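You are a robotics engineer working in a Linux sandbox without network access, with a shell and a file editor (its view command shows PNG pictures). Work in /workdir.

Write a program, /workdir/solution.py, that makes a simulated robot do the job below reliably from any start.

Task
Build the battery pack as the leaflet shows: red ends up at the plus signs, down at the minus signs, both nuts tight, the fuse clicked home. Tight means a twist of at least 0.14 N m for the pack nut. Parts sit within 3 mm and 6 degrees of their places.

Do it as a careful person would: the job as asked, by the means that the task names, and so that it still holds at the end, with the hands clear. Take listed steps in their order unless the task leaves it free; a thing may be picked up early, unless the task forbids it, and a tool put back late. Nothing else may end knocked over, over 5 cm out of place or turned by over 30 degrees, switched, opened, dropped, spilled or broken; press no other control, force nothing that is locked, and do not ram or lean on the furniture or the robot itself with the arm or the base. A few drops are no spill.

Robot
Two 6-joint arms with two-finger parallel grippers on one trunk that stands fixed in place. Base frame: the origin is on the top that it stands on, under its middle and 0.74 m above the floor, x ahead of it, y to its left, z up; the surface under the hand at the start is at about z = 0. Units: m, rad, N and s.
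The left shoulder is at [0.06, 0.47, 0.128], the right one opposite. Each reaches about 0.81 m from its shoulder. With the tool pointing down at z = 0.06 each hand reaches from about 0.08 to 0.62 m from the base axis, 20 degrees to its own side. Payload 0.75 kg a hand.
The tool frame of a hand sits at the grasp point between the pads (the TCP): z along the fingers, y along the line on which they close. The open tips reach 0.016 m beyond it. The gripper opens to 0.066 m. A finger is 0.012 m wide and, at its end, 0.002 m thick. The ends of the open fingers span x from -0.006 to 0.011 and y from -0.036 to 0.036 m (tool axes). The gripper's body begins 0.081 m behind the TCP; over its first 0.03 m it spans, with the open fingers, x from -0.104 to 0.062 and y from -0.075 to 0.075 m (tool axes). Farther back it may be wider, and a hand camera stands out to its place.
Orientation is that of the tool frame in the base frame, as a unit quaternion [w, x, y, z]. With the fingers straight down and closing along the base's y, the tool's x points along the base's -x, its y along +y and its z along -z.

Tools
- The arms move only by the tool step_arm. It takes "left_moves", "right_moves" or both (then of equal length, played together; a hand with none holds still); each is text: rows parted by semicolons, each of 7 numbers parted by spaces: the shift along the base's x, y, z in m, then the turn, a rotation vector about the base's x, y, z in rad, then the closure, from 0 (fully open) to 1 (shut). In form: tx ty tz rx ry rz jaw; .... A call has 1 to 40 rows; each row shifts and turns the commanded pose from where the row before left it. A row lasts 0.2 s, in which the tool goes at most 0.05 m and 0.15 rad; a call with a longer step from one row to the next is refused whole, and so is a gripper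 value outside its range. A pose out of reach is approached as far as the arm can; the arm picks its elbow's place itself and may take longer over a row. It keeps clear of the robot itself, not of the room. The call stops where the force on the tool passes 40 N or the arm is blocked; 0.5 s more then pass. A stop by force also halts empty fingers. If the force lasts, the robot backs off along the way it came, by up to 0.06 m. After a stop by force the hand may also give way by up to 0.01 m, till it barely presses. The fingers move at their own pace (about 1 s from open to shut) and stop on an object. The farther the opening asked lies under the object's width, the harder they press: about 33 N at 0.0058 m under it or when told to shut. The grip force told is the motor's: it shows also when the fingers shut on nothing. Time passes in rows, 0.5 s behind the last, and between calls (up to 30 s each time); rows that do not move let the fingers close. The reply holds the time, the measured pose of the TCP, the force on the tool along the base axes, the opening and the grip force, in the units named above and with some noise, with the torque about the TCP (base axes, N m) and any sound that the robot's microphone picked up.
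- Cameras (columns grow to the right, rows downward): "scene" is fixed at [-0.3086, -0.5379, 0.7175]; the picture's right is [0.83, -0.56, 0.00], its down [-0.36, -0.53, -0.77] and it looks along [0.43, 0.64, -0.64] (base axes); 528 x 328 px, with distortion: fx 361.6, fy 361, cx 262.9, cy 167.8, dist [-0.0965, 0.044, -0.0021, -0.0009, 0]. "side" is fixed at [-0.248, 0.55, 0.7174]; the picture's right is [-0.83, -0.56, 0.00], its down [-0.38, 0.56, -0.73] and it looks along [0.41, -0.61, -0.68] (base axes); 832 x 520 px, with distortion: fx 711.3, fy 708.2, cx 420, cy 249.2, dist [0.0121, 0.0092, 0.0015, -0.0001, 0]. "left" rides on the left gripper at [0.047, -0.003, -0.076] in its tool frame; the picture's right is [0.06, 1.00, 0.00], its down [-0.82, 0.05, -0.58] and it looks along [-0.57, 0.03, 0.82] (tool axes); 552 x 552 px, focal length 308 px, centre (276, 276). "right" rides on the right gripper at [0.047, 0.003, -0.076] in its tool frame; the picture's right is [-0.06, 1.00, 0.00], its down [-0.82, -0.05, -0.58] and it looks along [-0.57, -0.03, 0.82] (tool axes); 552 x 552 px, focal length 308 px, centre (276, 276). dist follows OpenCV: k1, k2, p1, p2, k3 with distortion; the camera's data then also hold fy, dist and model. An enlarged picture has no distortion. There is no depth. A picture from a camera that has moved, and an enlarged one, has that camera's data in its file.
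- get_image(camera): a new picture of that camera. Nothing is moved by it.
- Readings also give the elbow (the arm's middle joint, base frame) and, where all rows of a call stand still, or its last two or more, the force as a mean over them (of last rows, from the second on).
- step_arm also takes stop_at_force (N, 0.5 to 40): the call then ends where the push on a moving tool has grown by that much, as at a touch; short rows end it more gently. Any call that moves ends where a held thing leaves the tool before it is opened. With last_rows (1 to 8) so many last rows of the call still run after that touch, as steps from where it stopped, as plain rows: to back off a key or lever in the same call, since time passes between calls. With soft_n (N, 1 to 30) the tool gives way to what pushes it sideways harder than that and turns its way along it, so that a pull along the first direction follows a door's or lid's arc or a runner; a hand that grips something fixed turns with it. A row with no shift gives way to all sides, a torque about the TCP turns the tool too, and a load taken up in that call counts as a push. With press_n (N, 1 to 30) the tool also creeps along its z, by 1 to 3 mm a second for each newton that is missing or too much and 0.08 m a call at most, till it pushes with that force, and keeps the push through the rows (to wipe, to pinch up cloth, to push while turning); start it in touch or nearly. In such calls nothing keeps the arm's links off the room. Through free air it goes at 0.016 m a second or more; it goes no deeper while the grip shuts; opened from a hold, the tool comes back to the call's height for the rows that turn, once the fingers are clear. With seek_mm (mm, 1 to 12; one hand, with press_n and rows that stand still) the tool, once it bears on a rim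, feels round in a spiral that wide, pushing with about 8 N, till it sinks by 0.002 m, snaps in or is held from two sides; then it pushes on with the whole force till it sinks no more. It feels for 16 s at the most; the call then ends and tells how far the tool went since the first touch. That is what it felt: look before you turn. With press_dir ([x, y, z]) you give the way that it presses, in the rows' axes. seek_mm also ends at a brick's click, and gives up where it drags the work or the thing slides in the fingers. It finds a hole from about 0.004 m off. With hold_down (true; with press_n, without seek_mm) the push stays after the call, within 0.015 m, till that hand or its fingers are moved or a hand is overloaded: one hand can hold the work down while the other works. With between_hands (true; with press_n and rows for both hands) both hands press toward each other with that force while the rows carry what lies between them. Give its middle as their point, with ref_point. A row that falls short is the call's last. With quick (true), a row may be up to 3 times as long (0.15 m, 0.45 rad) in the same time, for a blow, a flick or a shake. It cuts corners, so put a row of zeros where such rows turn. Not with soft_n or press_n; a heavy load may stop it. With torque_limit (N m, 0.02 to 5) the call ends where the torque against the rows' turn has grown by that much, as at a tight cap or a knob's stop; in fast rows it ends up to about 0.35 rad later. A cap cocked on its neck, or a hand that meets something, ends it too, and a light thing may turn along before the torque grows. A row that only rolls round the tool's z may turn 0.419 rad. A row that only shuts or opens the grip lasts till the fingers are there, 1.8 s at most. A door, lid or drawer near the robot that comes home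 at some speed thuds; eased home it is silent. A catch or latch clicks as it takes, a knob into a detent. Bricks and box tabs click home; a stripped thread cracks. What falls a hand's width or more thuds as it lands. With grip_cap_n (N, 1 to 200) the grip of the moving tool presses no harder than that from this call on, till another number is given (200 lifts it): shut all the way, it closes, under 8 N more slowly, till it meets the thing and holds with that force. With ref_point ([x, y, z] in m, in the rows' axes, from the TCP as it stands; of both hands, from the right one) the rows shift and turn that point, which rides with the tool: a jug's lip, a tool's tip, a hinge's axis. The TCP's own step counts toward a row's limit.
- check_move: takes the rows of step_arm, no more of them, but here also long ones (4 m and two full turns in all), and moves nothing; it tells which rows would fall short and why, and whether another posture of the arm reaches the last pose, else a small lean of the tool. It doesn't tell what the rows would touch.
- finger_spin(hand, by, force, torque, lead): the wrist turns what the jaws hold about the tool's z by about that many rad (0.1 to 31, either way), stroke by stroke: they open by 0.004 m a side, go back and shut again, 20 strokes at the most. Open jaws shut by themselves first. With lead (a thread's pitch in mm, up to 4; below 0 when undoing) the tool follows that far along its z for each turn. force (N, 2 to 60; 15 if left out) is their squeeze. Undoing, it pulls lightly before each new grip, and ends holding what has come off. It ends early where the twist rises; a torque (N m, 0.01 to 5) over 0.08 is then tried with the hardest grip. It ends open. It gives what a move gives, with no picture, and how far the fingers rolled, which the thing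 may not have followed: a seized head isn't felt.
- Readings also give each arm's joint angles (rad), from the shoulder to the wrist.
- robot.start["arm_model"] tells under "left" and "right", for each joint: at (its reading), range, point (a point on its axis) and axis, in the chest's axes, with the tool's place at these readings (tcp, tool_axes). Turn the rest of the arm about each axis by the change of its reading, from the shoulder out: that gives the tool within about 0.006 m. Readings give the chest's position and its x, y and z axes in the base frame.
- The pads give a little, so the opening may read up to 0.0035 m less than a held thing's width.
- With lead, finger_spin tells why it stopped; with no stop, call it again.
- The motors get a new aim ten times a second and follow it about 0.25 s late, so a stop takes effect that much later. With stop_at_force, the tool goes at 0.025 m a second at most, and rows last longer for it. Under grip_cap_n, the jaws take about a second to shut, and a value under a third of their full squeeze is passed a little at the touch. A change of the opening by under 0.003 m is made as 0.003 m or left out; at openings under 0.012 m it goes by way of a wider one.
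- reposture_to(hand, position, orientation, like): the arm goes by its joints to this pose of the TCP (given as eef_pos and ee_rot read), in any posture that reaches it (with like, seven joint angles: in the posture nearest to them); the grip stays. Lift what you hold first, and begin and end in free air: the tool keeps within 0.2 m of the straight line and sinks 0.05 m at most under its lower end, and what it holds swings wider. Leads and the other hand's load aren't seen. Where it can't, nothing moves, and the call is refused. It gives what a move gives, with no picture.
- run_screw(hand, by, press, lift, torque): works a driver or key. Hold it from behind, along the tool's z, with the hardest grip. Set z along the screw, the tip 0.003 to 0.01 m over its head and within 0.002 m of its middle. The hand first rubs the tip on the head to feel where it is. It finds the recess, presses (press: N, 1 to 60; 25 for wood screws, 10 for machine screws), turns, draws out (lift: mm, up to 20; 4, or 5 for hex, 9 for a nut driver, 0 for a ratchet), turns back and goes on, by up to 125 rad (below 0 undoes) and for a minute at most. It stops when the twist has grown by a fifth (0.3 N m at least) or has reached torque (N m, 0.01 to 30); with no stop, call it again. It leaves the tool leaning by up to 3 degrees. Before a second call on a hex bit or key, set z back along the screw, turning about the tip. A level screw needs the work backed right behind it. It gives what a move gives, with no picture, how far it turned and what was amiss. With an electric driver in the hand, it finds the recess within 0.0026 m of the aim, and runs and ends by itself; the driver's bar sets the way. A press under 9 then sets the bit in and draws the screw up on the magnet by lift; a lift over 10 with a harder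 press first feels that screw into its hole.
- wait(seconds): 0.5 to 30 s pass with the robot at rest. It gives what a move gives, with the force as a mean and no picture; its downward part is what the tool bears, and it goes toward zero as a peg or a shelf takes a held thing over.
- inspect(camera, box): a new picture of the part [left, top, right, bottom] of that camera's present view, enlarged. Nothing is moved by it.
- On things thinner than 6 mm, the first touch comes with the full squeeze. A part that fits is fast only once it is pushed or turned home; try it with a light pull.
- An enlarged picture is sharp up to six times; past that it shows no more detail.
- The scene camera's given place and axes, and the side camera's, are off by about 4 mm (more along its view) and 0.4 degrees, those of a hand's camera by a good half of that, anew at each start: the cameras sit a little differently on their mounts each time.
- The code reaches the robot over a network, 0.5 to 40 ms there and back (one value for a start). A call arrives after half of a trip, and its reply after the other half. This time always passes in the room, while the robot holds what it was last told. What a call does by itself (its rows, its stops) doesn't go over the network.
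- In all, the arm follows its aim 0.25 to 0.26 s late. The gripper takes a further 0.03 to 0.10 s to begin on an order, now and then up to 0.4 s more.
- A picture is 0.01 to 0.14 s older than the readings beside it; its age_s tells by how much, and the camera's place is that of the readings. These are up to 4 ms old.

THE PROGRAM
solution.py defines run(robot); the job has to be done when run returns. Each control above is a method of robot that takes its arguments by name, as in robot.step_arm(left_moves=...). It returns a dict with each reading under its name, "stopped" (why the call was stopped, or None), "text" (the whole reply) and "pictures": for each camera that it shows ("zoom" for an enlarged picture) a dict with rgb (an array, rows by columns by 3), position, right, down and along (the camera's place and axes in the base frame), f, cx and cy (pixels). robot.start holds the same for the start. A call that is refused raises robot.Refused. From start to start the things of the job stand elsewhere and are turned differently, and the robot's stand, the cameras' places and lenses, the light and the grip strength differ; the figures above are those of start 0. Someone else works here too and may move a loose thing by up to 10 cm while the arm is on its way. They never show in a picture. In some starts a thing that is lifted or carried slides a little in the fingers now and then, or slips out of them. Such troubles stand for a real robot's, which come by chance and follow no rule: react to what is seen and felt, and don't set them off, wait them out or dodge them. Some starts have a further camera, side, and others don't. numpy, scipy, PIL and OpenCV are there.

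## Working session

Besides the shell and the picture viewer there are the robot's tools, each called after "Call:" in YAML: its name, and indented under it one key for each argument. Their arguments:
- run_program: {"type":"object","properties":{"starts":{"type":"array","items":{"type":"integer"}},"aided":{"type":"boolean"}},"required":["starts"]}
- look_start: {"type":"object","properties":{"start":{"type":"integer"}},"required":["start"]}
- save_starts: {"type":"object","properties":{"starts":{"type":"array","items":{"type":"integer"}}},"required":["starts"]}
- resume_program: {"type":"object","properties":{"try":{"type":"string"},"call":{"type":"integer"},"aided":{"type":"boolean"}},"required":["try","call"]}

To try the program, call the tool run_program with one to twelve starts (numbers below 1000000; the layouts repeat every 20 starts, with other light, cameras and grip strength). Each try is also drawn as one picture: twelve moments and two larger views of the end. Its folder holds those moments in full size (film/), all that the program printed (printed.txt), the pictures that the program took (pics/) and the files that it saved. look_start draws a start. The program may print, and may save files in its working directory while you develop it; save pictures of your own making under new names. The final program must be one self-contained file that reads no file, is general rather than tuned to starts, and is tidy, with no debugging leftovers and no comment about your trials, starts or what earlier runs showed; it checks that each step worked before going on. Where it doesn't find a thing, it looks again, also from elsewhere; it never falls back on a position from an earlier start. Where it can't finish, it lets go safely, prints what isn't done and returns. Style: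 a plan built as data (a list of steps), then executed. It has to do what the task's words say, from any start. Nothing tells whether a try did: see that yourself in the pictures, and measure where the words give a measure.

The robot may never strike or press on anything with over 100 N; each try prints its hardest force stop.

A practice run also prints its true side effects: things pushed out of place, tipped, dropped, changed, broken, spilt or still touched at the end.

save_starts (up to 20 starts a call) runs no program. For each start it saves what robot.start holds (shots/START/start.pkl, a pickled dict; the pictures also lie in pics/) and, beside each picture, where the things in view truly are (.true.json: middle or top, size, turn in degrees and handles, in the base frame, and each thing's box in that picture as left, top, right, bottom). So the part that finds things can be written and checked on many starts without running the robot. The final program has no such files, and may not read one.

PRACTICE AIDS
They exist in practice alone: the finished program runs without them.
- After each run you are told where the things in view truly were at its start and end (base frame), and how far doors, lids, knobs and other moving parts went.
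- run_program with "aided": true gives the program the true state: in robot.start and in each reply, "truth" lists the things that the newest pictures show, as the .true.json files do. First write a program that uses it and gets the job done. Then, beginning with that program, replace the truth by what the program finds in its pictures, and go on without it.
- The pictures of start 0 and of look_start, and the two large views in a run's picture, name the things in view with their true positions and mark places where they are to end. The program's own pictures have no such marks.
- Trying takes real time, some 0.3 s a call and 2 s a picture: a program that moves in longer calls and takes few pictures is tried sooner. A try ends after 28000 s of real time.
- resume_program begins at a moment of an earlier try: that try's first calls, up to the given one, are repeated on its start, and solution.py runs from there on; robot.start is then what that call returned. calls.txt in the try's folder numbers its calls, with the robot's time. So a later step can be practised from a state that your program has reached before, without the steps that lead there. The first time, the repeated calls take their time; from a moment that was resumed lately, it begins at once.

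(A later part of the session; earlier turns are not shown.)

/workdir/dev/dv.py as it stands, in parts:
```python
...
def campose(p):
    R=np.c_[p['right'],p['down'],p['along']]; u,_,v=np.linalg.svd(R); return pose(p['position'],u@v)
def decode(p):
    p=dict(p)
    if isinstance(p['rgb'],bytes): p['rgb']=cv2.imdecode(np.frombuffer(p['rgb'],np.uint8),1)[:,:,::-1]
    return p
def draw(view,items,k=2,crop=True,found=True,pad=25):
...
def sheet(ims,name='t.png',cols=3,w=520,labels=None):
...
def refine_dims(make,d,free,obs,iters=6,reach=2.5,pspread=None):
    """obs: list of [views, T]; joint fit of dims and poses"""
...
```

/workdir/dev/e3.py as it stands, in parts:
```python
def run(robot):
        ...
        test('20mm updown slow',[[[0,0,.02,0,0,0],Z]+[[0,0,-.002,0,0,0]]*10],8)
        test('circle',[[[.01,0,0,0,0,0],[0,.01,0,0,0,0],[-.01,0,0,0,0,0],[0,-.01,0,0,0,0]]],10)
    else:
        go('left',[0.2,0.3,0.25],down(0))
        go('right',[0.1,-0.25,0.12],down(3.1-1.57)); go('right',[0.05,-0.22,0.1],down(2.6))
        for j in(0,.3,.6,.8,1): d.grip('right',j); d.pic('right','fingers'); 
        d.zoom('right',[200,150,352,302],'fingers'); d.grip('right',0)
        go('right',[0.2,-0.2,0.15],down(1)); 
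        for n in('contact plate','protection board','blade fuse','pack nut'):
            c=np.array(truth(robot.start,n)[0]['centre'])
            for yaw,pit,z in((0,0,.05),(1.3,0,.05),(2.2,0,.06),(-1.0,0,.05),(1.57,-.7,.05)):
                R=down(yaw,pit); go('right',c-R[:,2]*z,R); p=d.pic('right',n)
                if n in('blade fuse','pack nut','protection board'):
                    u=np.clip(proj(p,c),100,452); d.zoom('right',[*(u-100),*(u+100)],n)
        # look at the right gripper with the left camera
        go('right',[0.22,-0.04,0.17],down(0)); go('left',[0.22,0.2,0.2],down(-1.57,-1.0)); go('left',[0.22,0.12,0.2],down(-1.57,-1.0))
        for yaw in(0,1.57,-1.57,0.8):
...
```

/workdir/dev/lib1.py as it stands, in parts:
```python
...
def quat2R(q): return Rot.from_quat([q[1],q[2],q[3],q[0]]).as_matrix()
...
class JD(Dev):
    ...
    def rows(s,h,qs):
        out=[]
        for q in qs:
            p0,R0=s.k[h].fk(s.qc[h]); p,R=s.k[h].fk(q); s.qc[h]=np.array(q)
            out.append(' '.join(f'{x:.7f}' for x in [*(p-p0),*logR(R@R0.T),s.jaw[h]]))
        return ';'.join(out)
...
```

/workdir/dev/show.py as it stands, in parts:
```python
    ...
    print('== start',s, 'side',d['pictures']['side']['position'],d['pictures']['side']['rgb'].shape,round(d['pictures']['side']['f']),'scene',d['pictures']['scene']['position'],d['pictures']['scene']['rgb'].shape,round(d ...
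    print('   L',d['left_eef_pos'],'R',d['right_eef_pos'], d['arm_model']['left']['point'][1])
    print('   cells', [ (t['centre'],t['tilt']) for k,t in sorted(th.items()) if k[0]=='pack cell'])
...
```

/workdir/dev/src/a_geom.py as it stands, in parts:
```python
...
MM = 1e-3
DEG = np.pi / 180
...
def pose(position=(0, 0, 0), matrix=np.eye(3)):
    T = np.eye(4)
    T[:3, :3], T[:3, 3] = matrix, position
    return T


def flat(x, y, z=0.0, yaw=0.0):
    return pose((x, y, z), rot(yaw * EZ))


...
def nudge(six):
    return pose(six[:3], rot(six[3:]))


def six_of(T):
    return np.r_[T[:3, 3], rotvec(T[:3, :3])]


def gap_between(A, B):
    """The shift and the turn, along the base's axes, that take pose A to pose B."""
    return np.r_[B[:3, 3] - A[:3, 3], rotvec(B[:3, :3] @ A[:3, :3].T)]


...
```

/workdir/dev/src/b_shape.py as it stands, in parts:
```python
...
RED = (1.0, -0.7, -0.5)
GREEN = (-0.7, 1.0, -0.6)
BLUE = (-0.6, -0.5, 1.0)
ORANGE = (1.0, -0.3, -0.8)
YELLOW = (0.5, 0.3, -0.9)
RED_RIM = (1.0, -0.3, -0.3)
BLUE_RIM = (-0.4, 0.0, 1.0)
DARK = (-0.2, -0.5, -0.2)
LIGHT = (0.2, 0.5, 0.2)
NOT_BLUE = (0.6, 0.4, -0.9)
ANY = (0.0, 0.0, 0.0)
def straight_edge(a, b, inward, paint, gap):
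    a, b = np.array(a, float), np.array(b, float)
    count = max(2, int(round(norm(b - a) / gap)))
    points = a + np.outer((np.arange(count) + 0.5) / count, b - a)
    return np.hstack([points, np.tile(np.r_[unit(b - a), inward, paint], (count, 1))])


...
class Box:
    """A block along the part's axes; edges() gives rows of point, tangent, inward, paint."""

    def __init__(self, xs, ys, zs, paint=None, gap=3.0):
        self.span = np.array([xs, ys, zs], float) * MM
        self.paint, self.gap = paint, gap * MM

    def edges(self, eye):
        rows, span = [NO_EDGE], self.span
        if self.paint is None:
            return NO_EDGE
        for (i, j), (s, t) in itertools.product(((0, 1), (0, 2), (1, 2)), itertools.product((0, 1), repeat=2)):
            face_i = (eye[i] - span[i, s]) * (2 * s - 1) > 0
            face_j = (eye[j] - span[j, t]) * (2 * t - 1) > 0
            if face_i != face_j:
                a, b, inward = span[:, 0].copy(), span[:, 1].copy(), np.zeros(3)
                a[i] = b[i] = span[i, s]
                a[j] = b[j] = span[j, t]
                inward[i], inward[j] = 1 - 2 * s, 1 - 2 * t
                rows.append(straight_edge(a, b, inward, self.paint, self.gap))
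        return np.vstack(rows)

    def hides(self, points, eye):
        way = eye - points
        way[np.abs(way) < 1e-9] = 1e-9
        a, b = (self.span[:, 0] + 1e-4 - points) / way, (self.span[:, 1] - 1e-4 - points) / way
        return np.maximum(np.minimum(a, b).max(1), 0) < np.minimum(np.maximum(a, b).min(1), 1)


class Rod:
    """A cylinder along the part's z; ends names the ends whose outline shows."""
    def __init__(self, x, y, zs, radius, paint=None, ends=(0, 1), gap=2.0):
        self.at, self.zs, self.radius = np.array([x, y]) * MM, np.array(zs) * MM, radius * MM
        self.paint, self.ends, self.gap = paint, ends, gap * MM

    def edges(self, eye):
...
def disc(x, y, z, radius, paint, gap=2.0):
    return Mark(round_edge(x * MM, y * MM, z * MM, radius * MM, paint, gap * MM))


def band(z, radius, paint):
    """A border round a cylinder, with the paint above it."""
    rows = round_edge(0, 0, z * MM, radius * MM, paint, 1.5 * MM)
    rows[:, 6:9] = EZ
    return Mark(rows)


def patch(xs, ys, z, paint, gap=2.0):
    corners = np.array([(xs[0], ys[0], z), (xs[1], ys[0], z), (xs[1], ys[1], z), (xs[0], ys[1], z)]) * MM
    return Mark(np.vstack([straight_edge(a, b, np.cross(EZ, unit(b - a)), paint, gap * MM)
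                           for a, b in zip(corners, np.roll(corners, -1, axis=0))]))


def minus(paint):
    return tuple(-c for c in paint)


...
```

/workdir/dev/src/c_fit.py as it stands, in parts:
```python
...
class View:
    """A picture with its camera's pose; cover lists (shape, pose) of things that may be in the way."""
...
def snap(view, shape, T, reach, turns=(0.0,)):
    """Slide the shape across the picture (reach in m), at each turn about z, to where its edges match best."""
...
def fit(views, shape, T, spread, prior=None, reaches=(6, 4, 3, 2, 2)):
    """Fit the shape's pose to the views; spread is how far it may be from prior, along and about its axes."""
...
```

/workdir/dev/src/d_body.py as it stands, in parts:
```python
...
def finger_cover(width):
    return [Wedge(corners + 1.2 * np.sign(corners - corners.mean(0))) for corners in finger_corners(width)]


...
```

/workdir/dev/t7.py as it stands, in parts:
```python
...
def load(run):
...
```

View /workdir/dev/t.png

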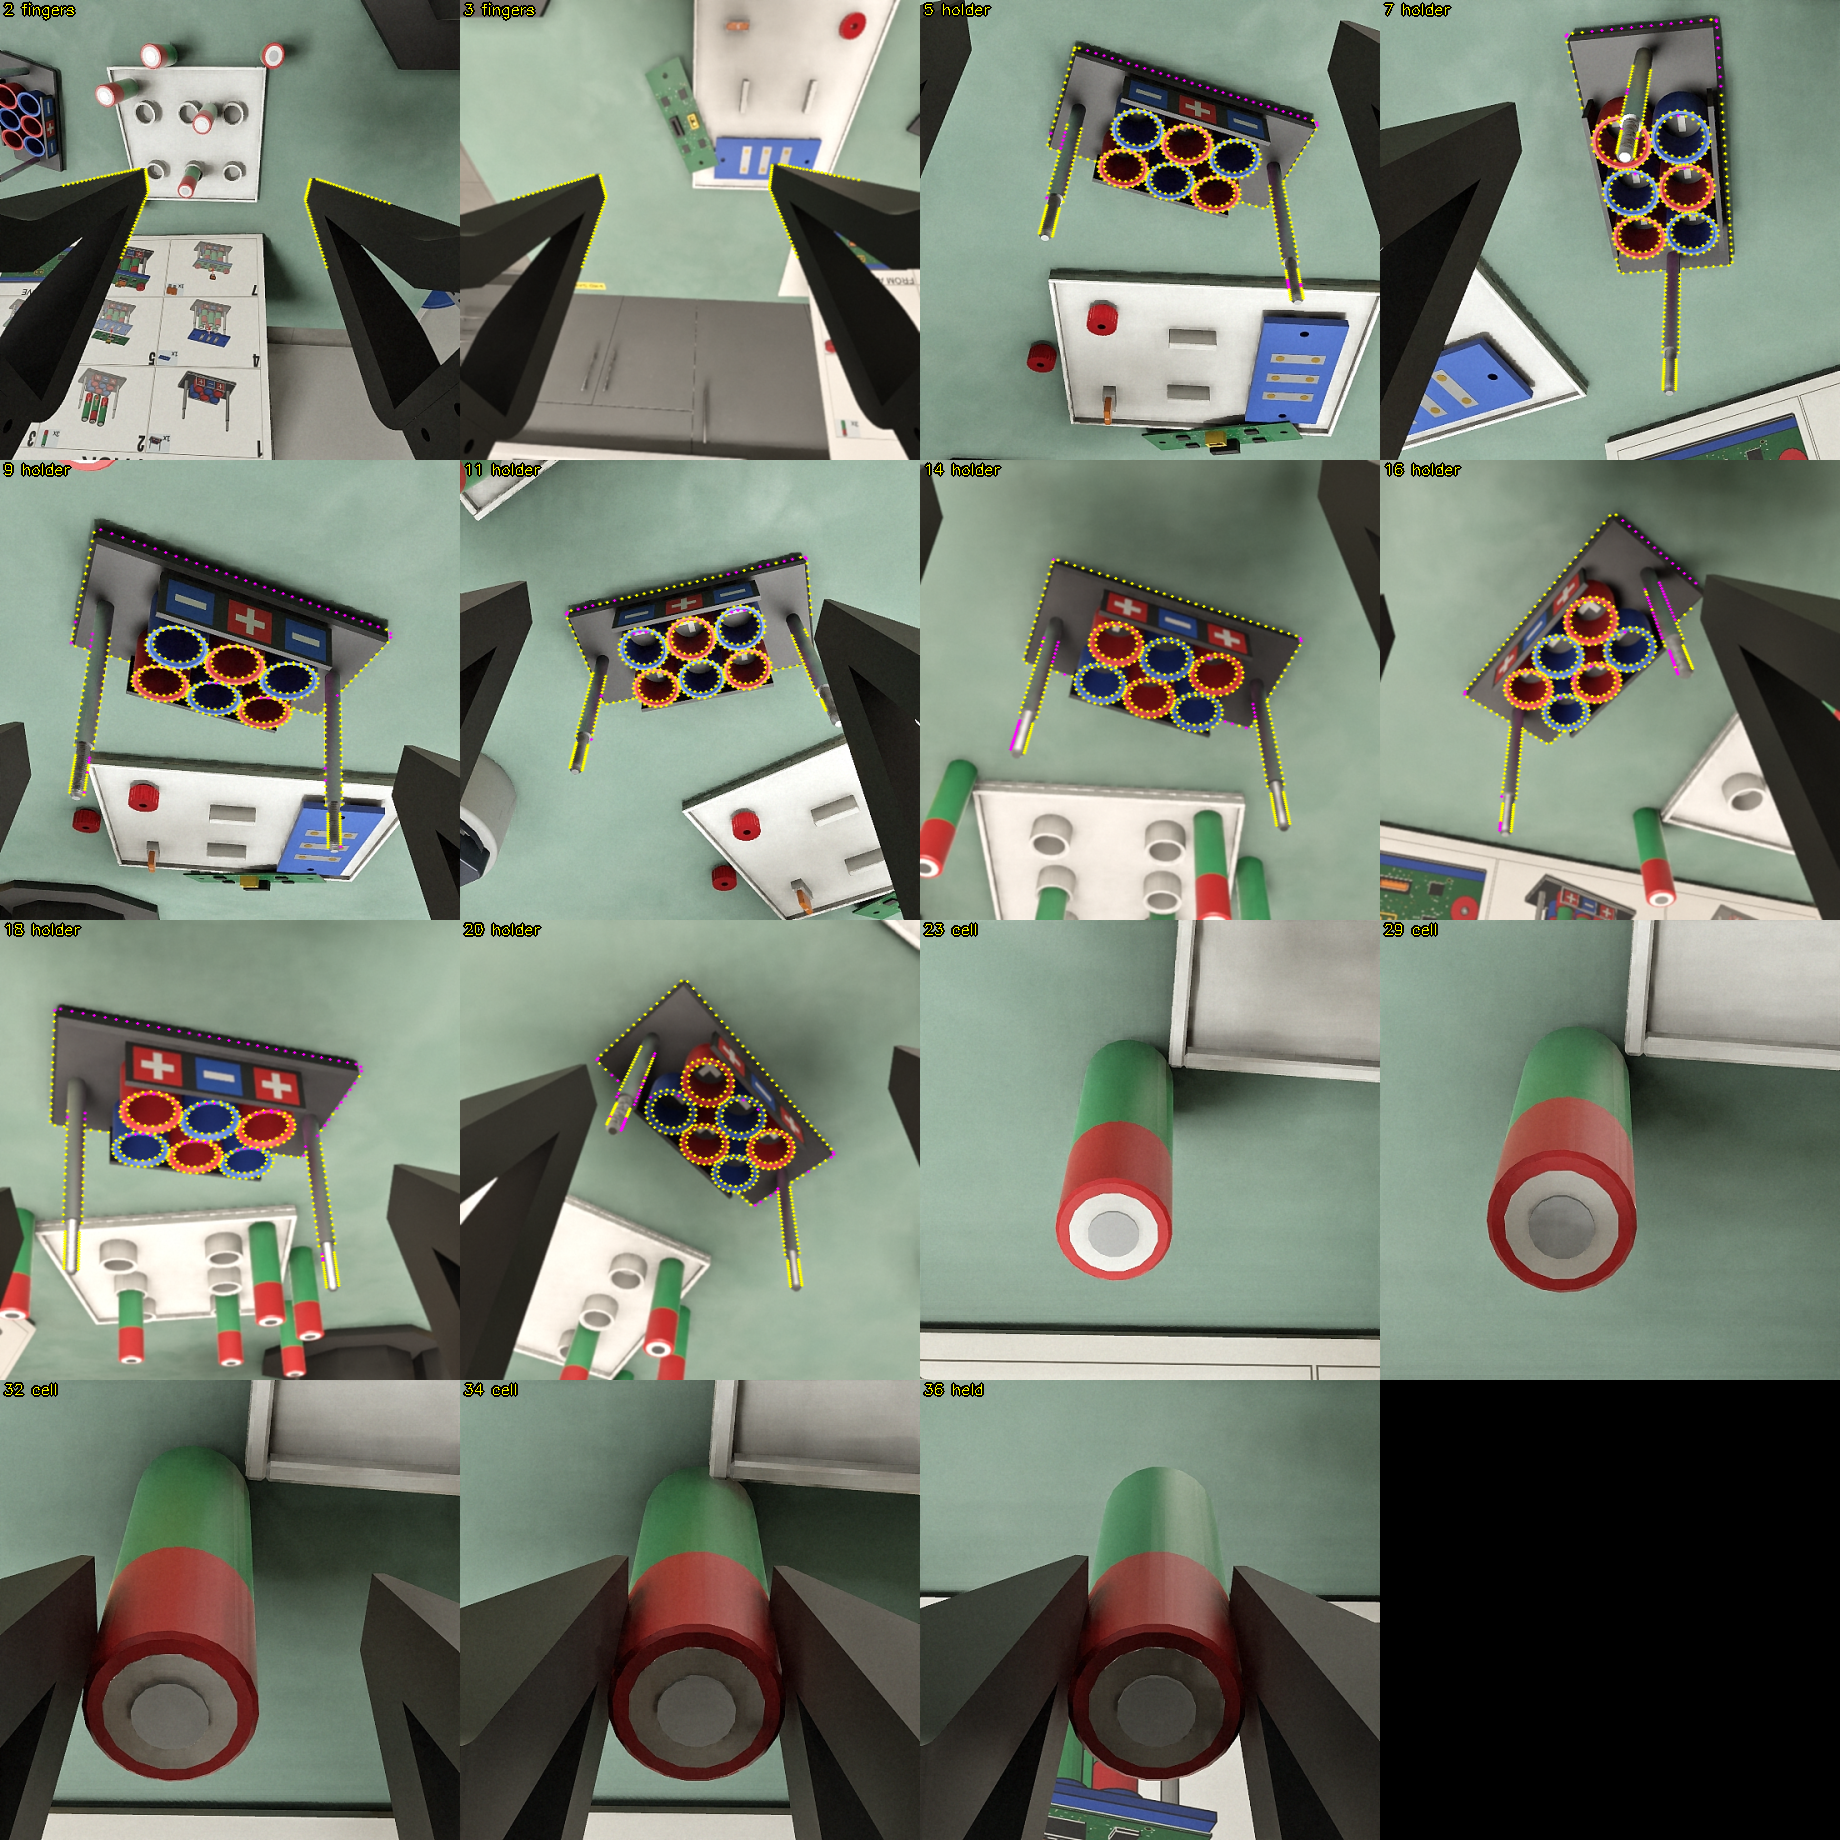

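```bash
cd /workdir/dev && python - <<'EOF'
s=open('src/b_shape.py').read()
s=s.replace('''    def __init__(self, xs, ys, zs, paint=None, gap=3.0):
        self.span = np.array([xs, ys, zs], float) * MM
        self.paint, self.gap = paint, gap * MM
''','''    def __init__(self, xs, ys, zs, paint=None, gap=3.0, crease=None, foot=True):
        self.span = np.array([xs, ys, zs], float) * MM
        self.paint, self.gap, self.crease, self.foot = paint, gap * MM, crease, foot
''')
s=s.replace('''            if face_i != face_j:
                a, b, inward = span[:, 0].copy(), span[:, 1].copy(), np.zeros(3)
                a[i] = b[i] = span[i, s]
                a[j] = b[j] = span[j, t]
                inward[i], inward[j] = 1 - 2 * s, 1 - 2 * t
                rows.append(straight_edge(a, b, inward, self.paint, self.gap))
''','''            a, b, inward = span[:, 0].copy(), span[:, 1].copy(), np.zeros(3)
            a[i] = b[i] = span[i, s]
            a[j] = b[j] = span[j, t]
            inward[i] = 1 - 2 * s
            if face_i != face_j and (self.foot or (j, t) != (2, 0)):
                inward[j] = 1 - 2 * t
                rows.append(straight_edge(a, b, inward, self.paint, self.gap))
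            elif face_i and face_j and self.crease and (j, t) == (2, 1):
                rows.append(straight_edge(a, b, inward, self.crease, self.gap))
''')
s=s.replace('''    """A block along the part's axes; edges() gives rows of point, tangent, inward, paint."""''','''    """A block along the part's axes; edges() gives rows of point, tangent, inward, paint.

    crease is the paint of its top against its own sides; without foot, its lowest edges (in shadow) are left out.
    """''')
open('src/b_shape.py','w').write(s)
s=open('dv.py').read()
s+='''
def trace(*a): print(*a)
def keep(*a,**k): pass
def views_of(run,label):
    out=[]
    for v in pickle.load(open(glob.glob('/workdir/runs/'+run+'*')[0]+'/log.pkl','rb'))['views']:
        if v['label']==label or v['n']==label:
            w=View(decode(v),v['camera'],[(finger_cover(v.get('width',.066)),v['cover'][0])] if v['cover'] else []); w.v=v; out.append(w)
    return out
'''
open('dv.py','w').write(s)
EOF
cat > t10.py <<'EOF'
from dv import *
def holder(d):
    s=[Box((-62,62),(-30,30),(0,d['b1']),DARK,3,crease=LIGHT,foot=False)]
    for i in(-1,0,1):
        for j in(-1,1):
            plus=(i==0)==(j>0); p=RED_RIM if plus else BLUE_RIM; x,y=i*d['px'],j*d['py']
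            s+=[Rod(x,y,(6,d['zi']),d['ro']),disc(x,y,d['zr'],d['ro'],p,3),disc(x,y,d['zi'],d['ri'],minus(p),3)]
    for i in(-1,1):
        s+=[Rod(i*d['xp'],0,(20,d['zs']),d['rp'],DARK,(),3),Rod(i*d['xp'],0,(d['zs']+2,92),d['rt'],ANY,(),2.),Box((-36,36),sorted((i*24,i*26)),(6,25)),disc(i*d['xp'],0,94,d['rc'],LIGHT,0.4)]
    return s
d=dict(b1=6,px=24,py=12,zr=27,zi=25.6,ro=12.1,ri=9.3,xp=52,zs=73,rp=3.4,rt=2.5,rc=1.6)
V=views_of('009','holder'); obs=[[[v],v.v['items'][0][0]] for v in V]
refine_dims(holder,d,['b1','px','py','zr','zi','ro','ri','xp','rp','rt','rc'],obs)
S=holder(d)
for (v,),T in obs: print(gap_between(v.v['items'][0][0],T)*np.repeat([1e3,57.3],3),fit([v],S,T,[.01]*3+[.05]*3,reaches=(2,)).share)
ims=[draw(v,[(S,T)],2) for (v,),T in obs[1:6:2]]
def cell(d):
    return [Rod(0,0,(-32.5,d['zb']),9,GREEN,(0,)),Rod(0,0,(d['zb'],d['zt']),9,RED,(1,),1.5),band(d['zb'],9,RED),disc(0,0,d['zw'],d['rw'],minus(RED),1.5)]
c=dict(zb=8,zt=31.2,zw=32,rw=6.8); obs=[]
for v in views_of('009','cell')[:3]:
    v.cover=[(finger_cover(.066 if v.v['n']<30 else .032),v.cover[0][1])]
    T=snap(v,cell(c),flat(.327,.112,.0325),.012); F=fit([v],cell(c),T,[.01]*3+[.003]*3,reaches=(20,12,8,4,3,2)); obs.append([[v],F.pose]); print(F.pose[:3,3]*1e3,F.share)
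refine_dims(cell,c,['zb','zt','rw'],obs,reach=6,pspread=[.01]*3+[.003]*3)
print([T[:3,3]*1e3 for _,T in obs])
sheet(ims+[draw(v,[(cell(c),T)],2) for (v,),T in obs],w=620)
EOF
python t10.py
```

```text
med|r| 0.191 3372 {'b1': 4.59, 'px': 23.99, 'py': 11.99, 'zr': 26.22, 'zi': 25.01, 'ro': 12.11, 'ri': 9.28, 'xp': 52.01, 'rp': 3.4, 'rt': 2.47, 'rc': 2.15}
[ 0.01 -0.05  0.75 -0.08 -0.02 -0.03] 0.8298676748582231
[ 0.19 -0.1   0.57 -0.15 -0.27  0.01] 0.7946768060836502
[ 0.03 -0.06  0.73 -0.1  -0.02 -0.  ] 0.8169811320754717
[-0.   -0.01  0.76 -0.03  0.04 -0.  ] 0.8493449781659389
[ 0.03 -0.18  0.74 -0.13  0.02 -0.  ] 0.831758034026465
[-0.03 -0.05  0.83  0.   -0.06  0.02] 0.6780952380952381
[ 0.03  0.22  0.57  0.19 -0.05 -0.  ] 0.8298676748582231
[ 0.26 -0.43  1.24 -0.3  -0.23 -0.08] 0.6698113207547169
[329.48 106.66  33.13] 0.7284768211920529
[330.1  106.89  32.03] 0.6733333333333333
[329.75 106.7   31.55] 0.52
med|r| 0.246 372 {'zb': 9.58, 'zt': 31.08, 'rw': 6.83}
[array([329.75, 106.64,  33.31]), array([330.09, 106.89,  32.26]), array([329.94, 106.64,  31.68])]
```

View /workdir/dev/t.png

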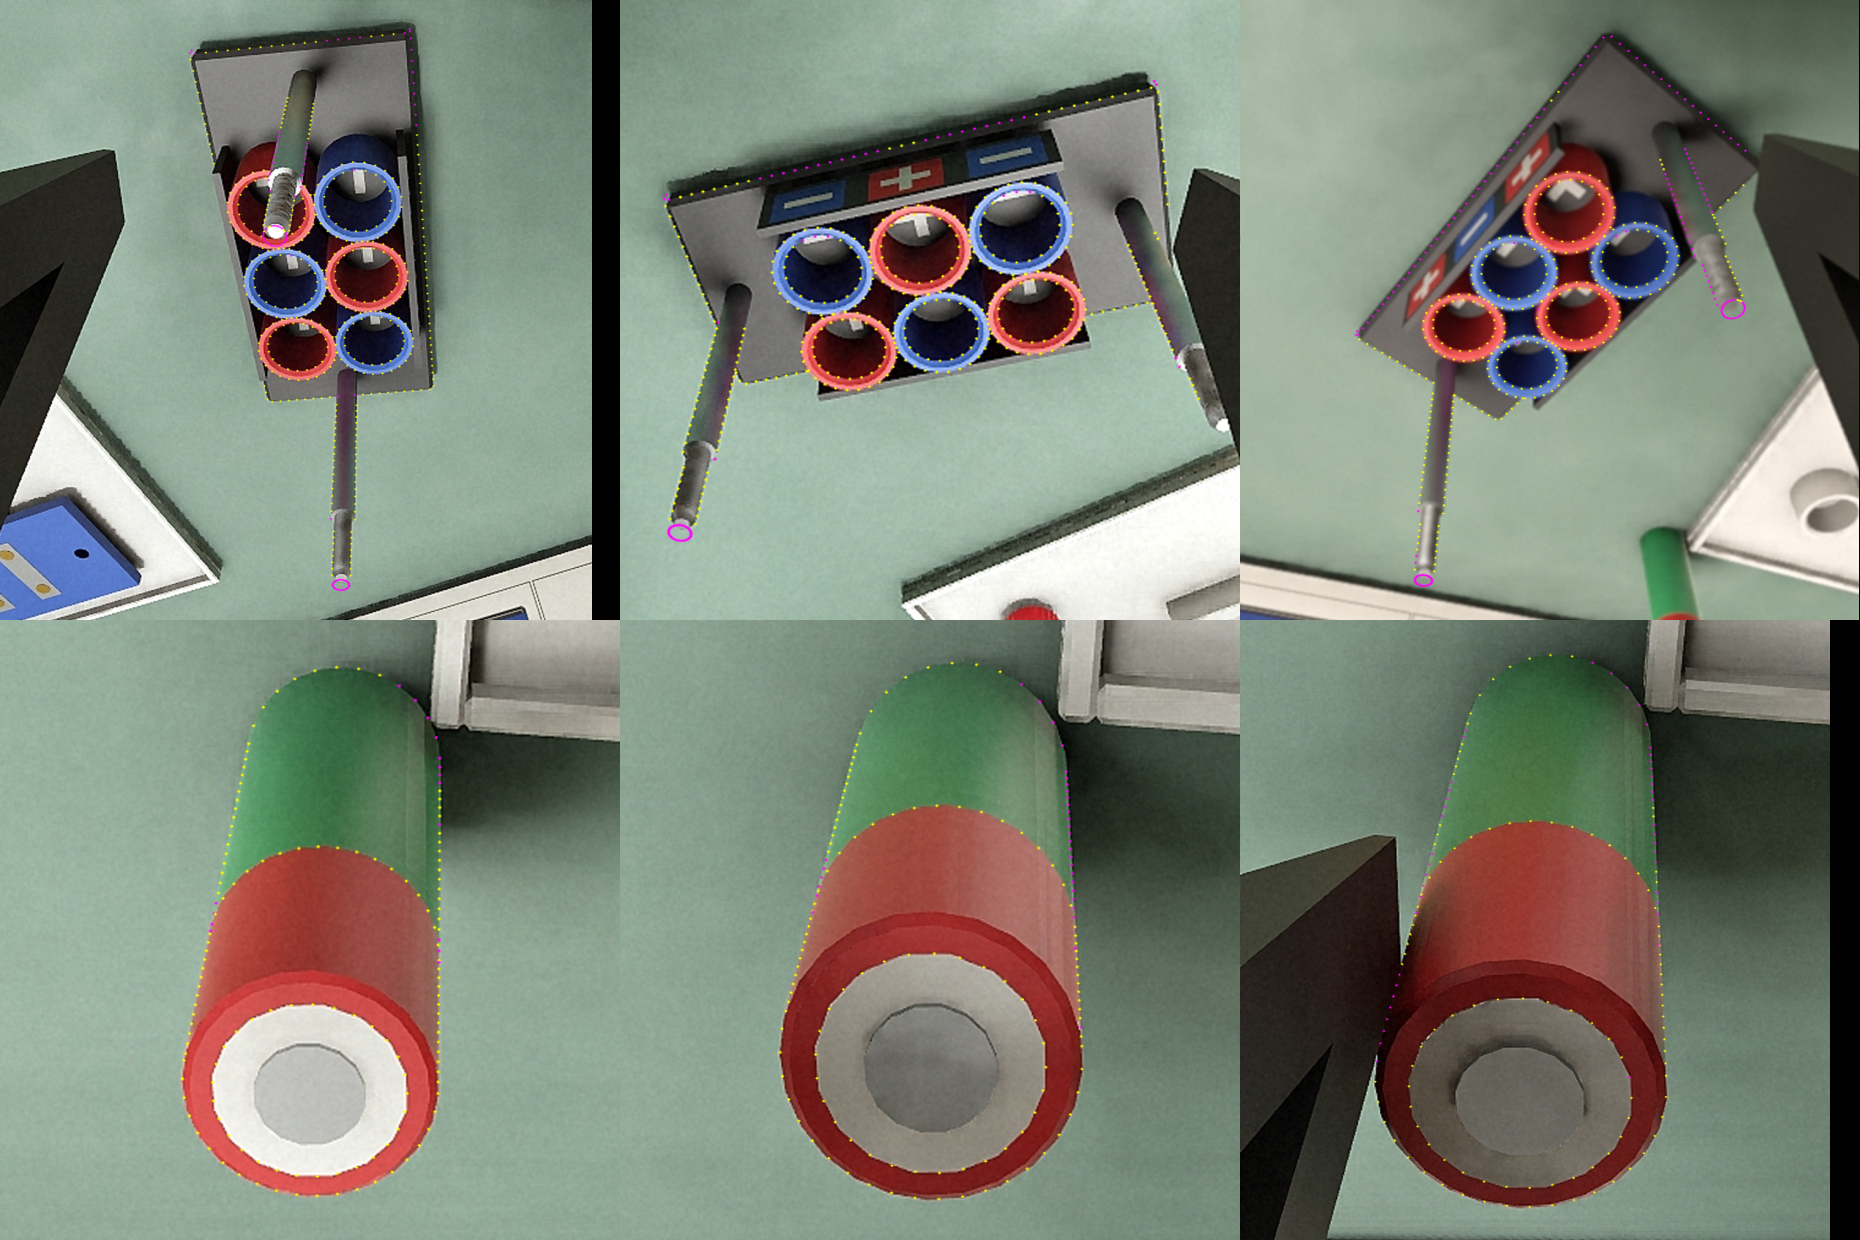

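```bash
cd /workdir/dev && cat > t10.py <<'EOF'
from dv import *
def holder(d):
    s=[Box((-62,62),(-30,30),(0,d['b1']),DARK,3,crease=LIGHT,foot=False)]
    for i in(-1,0,1):
        for j in(-1,1):
            plus=(i==0)==(j>0); p=RED_RIM if plus else BLUE_RIM; x,y=i*24,j*12
            s+=[Rod(x,y,(6,d['zi']),d['ro']),disc(x,y,28,d['ro'],p,3),disc(x,y,d['zi'],d['ri'],minus(p),3)]
    for i in(-1,1):
        s+=[Rod(i*52,0,(20,73),d['rp'],DARK,(),3),Rod(i*52,0,(76,92),d['rt'],ANY,(),2.),Box((-36,36),sorted((i*24,i*26)),(6,26)),disc(i*52,0,d['zc'],d['rc'],LIGHT,0.4)]
    return s
d=dict(b1=6.2,zi=26.8,ro=12.1,ri=9.3,rp=3.4,rt=2.5,rc=1.6,zc=93.6)
V=views_of('009','holder'); obs=[[[v],v.v['items'][0][0]@flat(0,0,-.001)] for v in V[:7]]
refine_dims(holder,d,['b1','zi','ro','ri','rp','rt','rc','zc'],obs)
S=holder(d); ims=[draw(v,[(S,T)],2) for (v,),T in obs[1:4:2]]
# parts on the lid tray
L=pickle.load(open('../runs/007_start12/log.pkl','rb'))['log']
from kin import quat2R
def views(tag):
    out=[]
    for l in L:
        if l['tag']==tag and l['reply']['pictures']:
            p=decode(list(l['reply']['pictures'].values())[0]); st=l['state']
            out.append(View(p,campose(p),[(finger_cover(.066),pose(st['right_eef_pos'],quat2R(st['right_ee_rot'])))]))
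    return out
def plate(d):
    s=[Box((-62,62),(-27,27),(-d['t'],0),BLUE)]
    for i in(-1,0,1):
        s+=[patch((i*d['p']-d['sw'],i*d['p']+d['sw']),(-d['sl'],d['sl']),0.2,NOT_BLUE)]+[disc(i*d['p'],j*12,.4,d['rd'],YELLOW) for j in(-1,1)]
    return s+[disc(i*52,0,0,d['rh'],NOT_BLUE,1) for i in(-1,1)]
p=dict(t=3,p=24,sw=5,sl=17,rd=3,rh=3); obs=[]
for v in views('contact plate')[:4]:
    T=snap(v,plate(p),flat(.349,-.188,.014,-87*DEG),.025,np.radians([-6,-3,0,3,6])); F=fit([v],plate(p),T,[.02]*3+[.1]*3,reaches=(12,8,6,4,3,2)); obs.append([[v],F.pose]); print(F.pose[:3,3]*1e3,F.share)
refine_dims(plate,p,list(p),obs,reach=3)
ims+=[draw(v,[(plate(p),T)],2) for (v,),T in obs[:1]]
def board(d):
    s=[Box((-62,62),(-21,21),(-d['t'],0),GREEN),Box((-d['sx'],d['sx']),(d['s0'],d['s1']),(0,d['sh']),minus(GREEN),2),Box((-d['yx'],d['yx']),(d['y0'],d['y1']),(0,d['yh']),YELLOW,2)]
    s+=[Box((i*d['cx']-d['c'],i*d['cx']+d['c']),(j*d['cy']-d['c'],j*d['cy']+d['c']),(0,d['ch']),minus(GREEN),2) for i in(-1,1) for j in(-1,1)]
    return s+[disc(i*52,0,0,d['rh'],minus(GREEN),1) for i in(-1,1)]+[patch((-d['lx'],d['lx']),((d['s0']+d['s1'])/2-d['ly'],(d['s0']+d['s1'])/2+d['ly']),d['sh'],DARK,1.5)]
b=dict(t=3,sx=13,s0=-11,s1=-1,sh=10,yx=8,y0=9,y1=17,yh=9,cx=27,cy=11,c=4.5,ch=1.5,rh=3,lx=9.5,ly=2); obs=[]
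for v in views('protection board')[:6]+views('contact plate')[2:3]:
    best=None
    for yaw in(142,):
      for tilt in(-.1,.1):
        T=snap(v,board(b),flat(.281,-.134,.015,yaw*DEG)@nudge([0,0,0,0,tilt,0]),.025,np.radians([-4,0,4])); F=fit([v],board(b),T,[.02]*3+[.1]*3,reaches=(20,14,10,8,6,4,3,2))
        if best is None or F.share>best.share: best=F
    obs.append([[v],best.pose]); print(six_of(best.pose)*np.repeat([1e3,57.3],3),best.share)
refine_dims(board,b,list(b),obs,reach=8,iters=5); refine_dims(board,b,list(b),obs,reach=3,iters=4)
ims+=[draw(v,[(board(b),T)],2) for (v,),T in obs[:6]]
sheet(ims,w=620)
EOF
python t10.py
```

```text
med|r| 0.168 3081 {'b1': 6.4, 'zi': 26.82, 'ro': 12.1, 'ri': 9.28, 'rp': 3.41, 'rt': 2.48, 'rc': 1.5, 'zc': 93.45}
[ 349.44 -187.98   14.13] 0.804416403785489
[ 349.25 -187.89   14.17] 0.8240223463687151
[ 348.94 -187.91   14.07] 0.8123167155425219
[ 349.01 -188.03   14.22] 0.7954545454545454
med|r| 0.1 1259 {'t': 3.24, 'p': 24.06, 'sw': 5.19, 'sl': 18.22, 'rd': 2.84, 'rh': 2.78}
[ 280.43 -134.26   15.99   -1.34    7.24  141.51] 0.42452830188679247
[ 279.78 -133.38   16.7    -2.64    8.75  141.85] 0.3665158371040724
[ 281.69 -134.91   17.4    -1.52    5.65  140.79] 0.3113207547169811
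[ 284.54 -129.58   24.36   -6.45    0.35  143.49] 0.2032520325203252
[ 280.18 -136.     14.88   -5.02    6.99  143.63] 0.3125
[ 280.88 -133.16   19.79  -11.95    1.19  147.4 ] 0.21235521235521235
[ 280.66 -132.87   14.98   -1.17    9.7   141.29] 0.5595238095238095
med|r| 0.762 1381 {'t': 4.32, 'sx': 12.62, 's0': -10.63, 's1': -1.76, 'sh': 11.34, 'yx': 7.66, 'y0': 8.83, 'y1': 17.1, 'yh': 8.49, 'cx': 28.5, 'cy': 11.34, 'c': 4.35, 'ch': 1.02, 'rh': 2.29, 'lx': 9.62, 'ly': 1.55}
med|r| 0.368 1085 {'t': 4.09, 'sx': 12.75, 's0': -10.23, 's1': -2.36, 'sh': 12.3, 'yx': 7.53, 'y0': 8.86, 'y1': 17.02, 'yh': 8.9, 'cx': 28.81, 'cy': 11.33, 'c': 4.2, 'ch': 1.06, 'rh': 1.94, 'lx': 9.06, 'ly': 1.14}
```

View /workdir/dev/t.png

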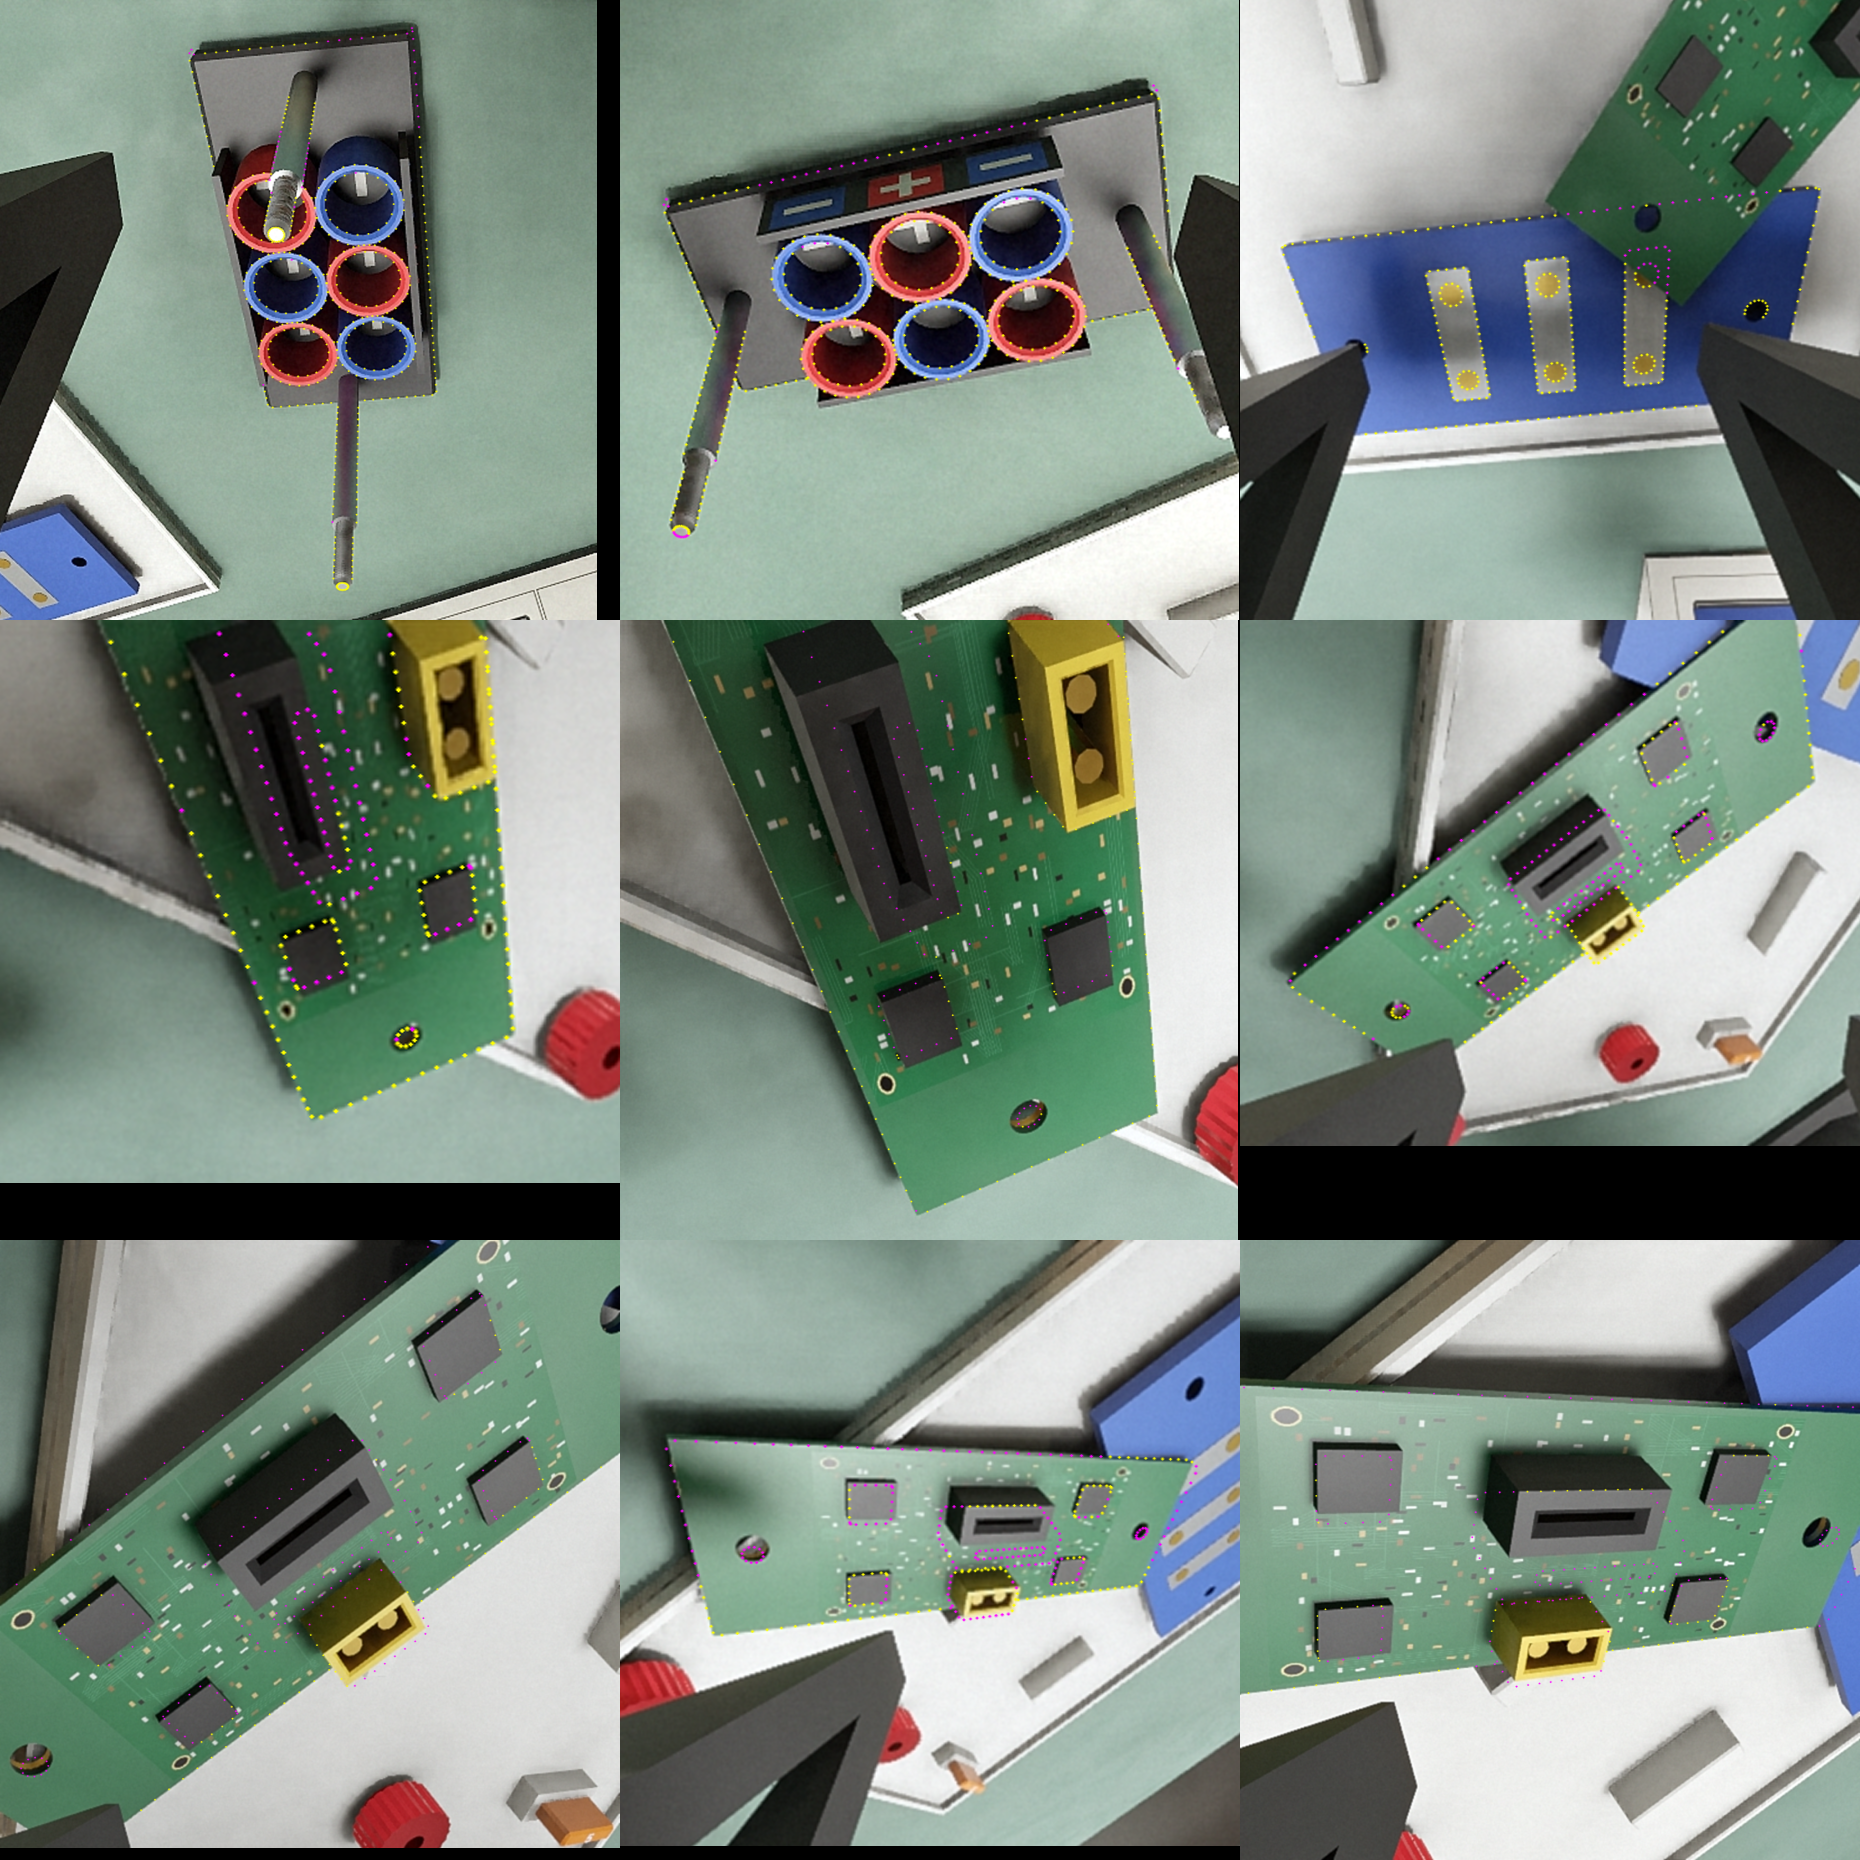

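```bash
cd /workdir/dev && python - <<'EOF'
s=open('t10.py').read()
a=s.index("def holder"); b=s.index("# parts on the lid tray"); s=s[:a]+"ims=[]\n"+s[b:]
a=s.index("p=dict(t=3,p=24"); b=s.index("def board"); s=s[:a]+s[b:]
s=s.replace("b=dict(t=3,sx=13,s0=-11,s1=-1,sh=10,yx=8,y0=9,y1=17,yh=9,cx=27,cy=11,c=4.5,ch=1.5,rh=3,lx=9.5,ly=2)","b=dict(t=2.5,sx=13,s0=-14,s1=-4,sh=10,yx=7.5,y0=9,y1=17,yh=8,cx=29,cy=11.3,c=4.5,ch=1.5,rh=2.8,lx=8.5,ly=1.4)")
s=s.replace("for tilt in(-.1,.1)","for tilt in(.08,.13)").replace("reach=8,iters=5","reach=4,iters=4").replace("obs[:6]]","obs[1:6:2]]")
s=s.replace("sheet(ims,w=620)","""
def nut(d): return [Rod(0,0,(-6.5,6.5),d['r'],RED,gap=1.5),disc(0,0,6.5,d['rh'],(-1,0,0),.8)]
n=dict(r=9.8,rh=2.5); obs=[]
for v,c in [(v,(.217,-.19,.0105)) for v in views('blade fuse')[1:4:2]]+[(v,(.195,-.119,.011)) for v in views('pack nut')[1:2]]:
    T=snap(v,nut(n),flat(*c),.015); F=fit([v],nut(n),T,[.01]*3+[.2,.2,.01],reaches=(14,10,8,6,4,3,2)); obs.append([[v],F.pose]); print(six_of(F.pose)*np.repeat([1e3,57.3],3),F.share)
refine_dims(nut,n,list(n),obs,reach=3,pspread=[.01]*3+[.2,.2,.01])
ims+=[draw(v,[(nut(n),T)],2) for (v,),T in obs]
def fuse(d): return [Box((-d['x'],d['x']),(-d['y'],d['y']),(-d['h'],0),ORANGE,1,foot=False),Box((-12,12),(-5,5),(-20,-12))]
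f=dict(x=9.5,y=2.5,h=12); obs=[]
for v in views('blade fuse')[1:4:2]+views('protection board')[3:4]:
    T=snap(v,fuse(f),flat(.22,-.245,.024,-87*DEG),.015); F=fit([v],fuse(f),T,[.005,.005,.001]+[.01,.01,.05],reaches=(8,6,4,3,2)); obs.append([[v],F.pose]); print(six_of(F.pose)*np.repeat([1e3,57.3],3),F.share)
ims+=[draw(v,[(fuse(f),T)],2,pad=50) for (v,),T in obs]
sheet(ims,w=560)""")
open('t11.py','w').write(s)
EOF
python t11.py
```

```text
[ 280.02 -133.64   16.69   -2.67    7.78  141.67] 0.6431924882629108
[ 280.54 -133.82   17.5    -3.      7.59  141.84] 0.4883720930232558
[ 281.48 -134.42   17.07   -1.71    7.88  141.43] 0.40705128205128205
[ 281.07 -135.02   16.45   -1.55    8.41  141.42] 0.366412213740458
[ 282.16 -134.37   17.     -1.22    7.33  141.04] 0.4115853658536585
[ 281.62 -135.     16.23   -3.41    8.67  142.76] 0.291044776119403
[ 280.47 -132.83   14.85   -1.32    8.71  141.38] 0.6158536585365854
med|r| 0.44 1379 {'t': 2.12, 'sx': 12.48, 's0': -13.88, 's1': -3.56, 'sh': 8.94, 'yx': 7.57, 'y0': 9.09, 'y1': 17.16, 'yh': 8.65, 'cx': 29.07, 'cy': 11.26, 'c': 4.28, 'ch': 1.85, 'rh': 2.36, 'lx': 8.88, 'ly': 1.56}
med|r| 0.336 1346 {'t': 1.98, 'sx': 11.97, 's0': -13.91, 's1': -3.49, 'sh': 8.74, 'yx': 7.53, 'y0': 9.04, 'y1': 17.09, 'yh': 8.82, 'cx': 29.05, 'cy': 11.16, 'c': 4.14, 'ch': 1.87, 'rh': 2.1, 'lx': 8.73, 'ly': 1.64}
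[ 207.54 -204.29    1.35    1.22    0.32   -0.  ] 0.4050632911392405
[ 216.59 -191.26   10.92    0.19    0.04   -0.  ] 0.5949367088607594
[ 196.22 -117.03   14.14    8.35    0.55   -0.01] 0.4722222222222222
med|r| 0.305 182 {'r': 10.19, 'rh': 2.82}
[ 220.09 -244.71   24.55   -0.04    0.17  -90.91] 0.7916666666666666
[ 220.19 -244.13   24.54    0.02    0.09  -89.68] 0.7916666666666666
[ 219.55 -245.42   24.31    0.08    0.22  -91.97] 0.8333333333333334
```

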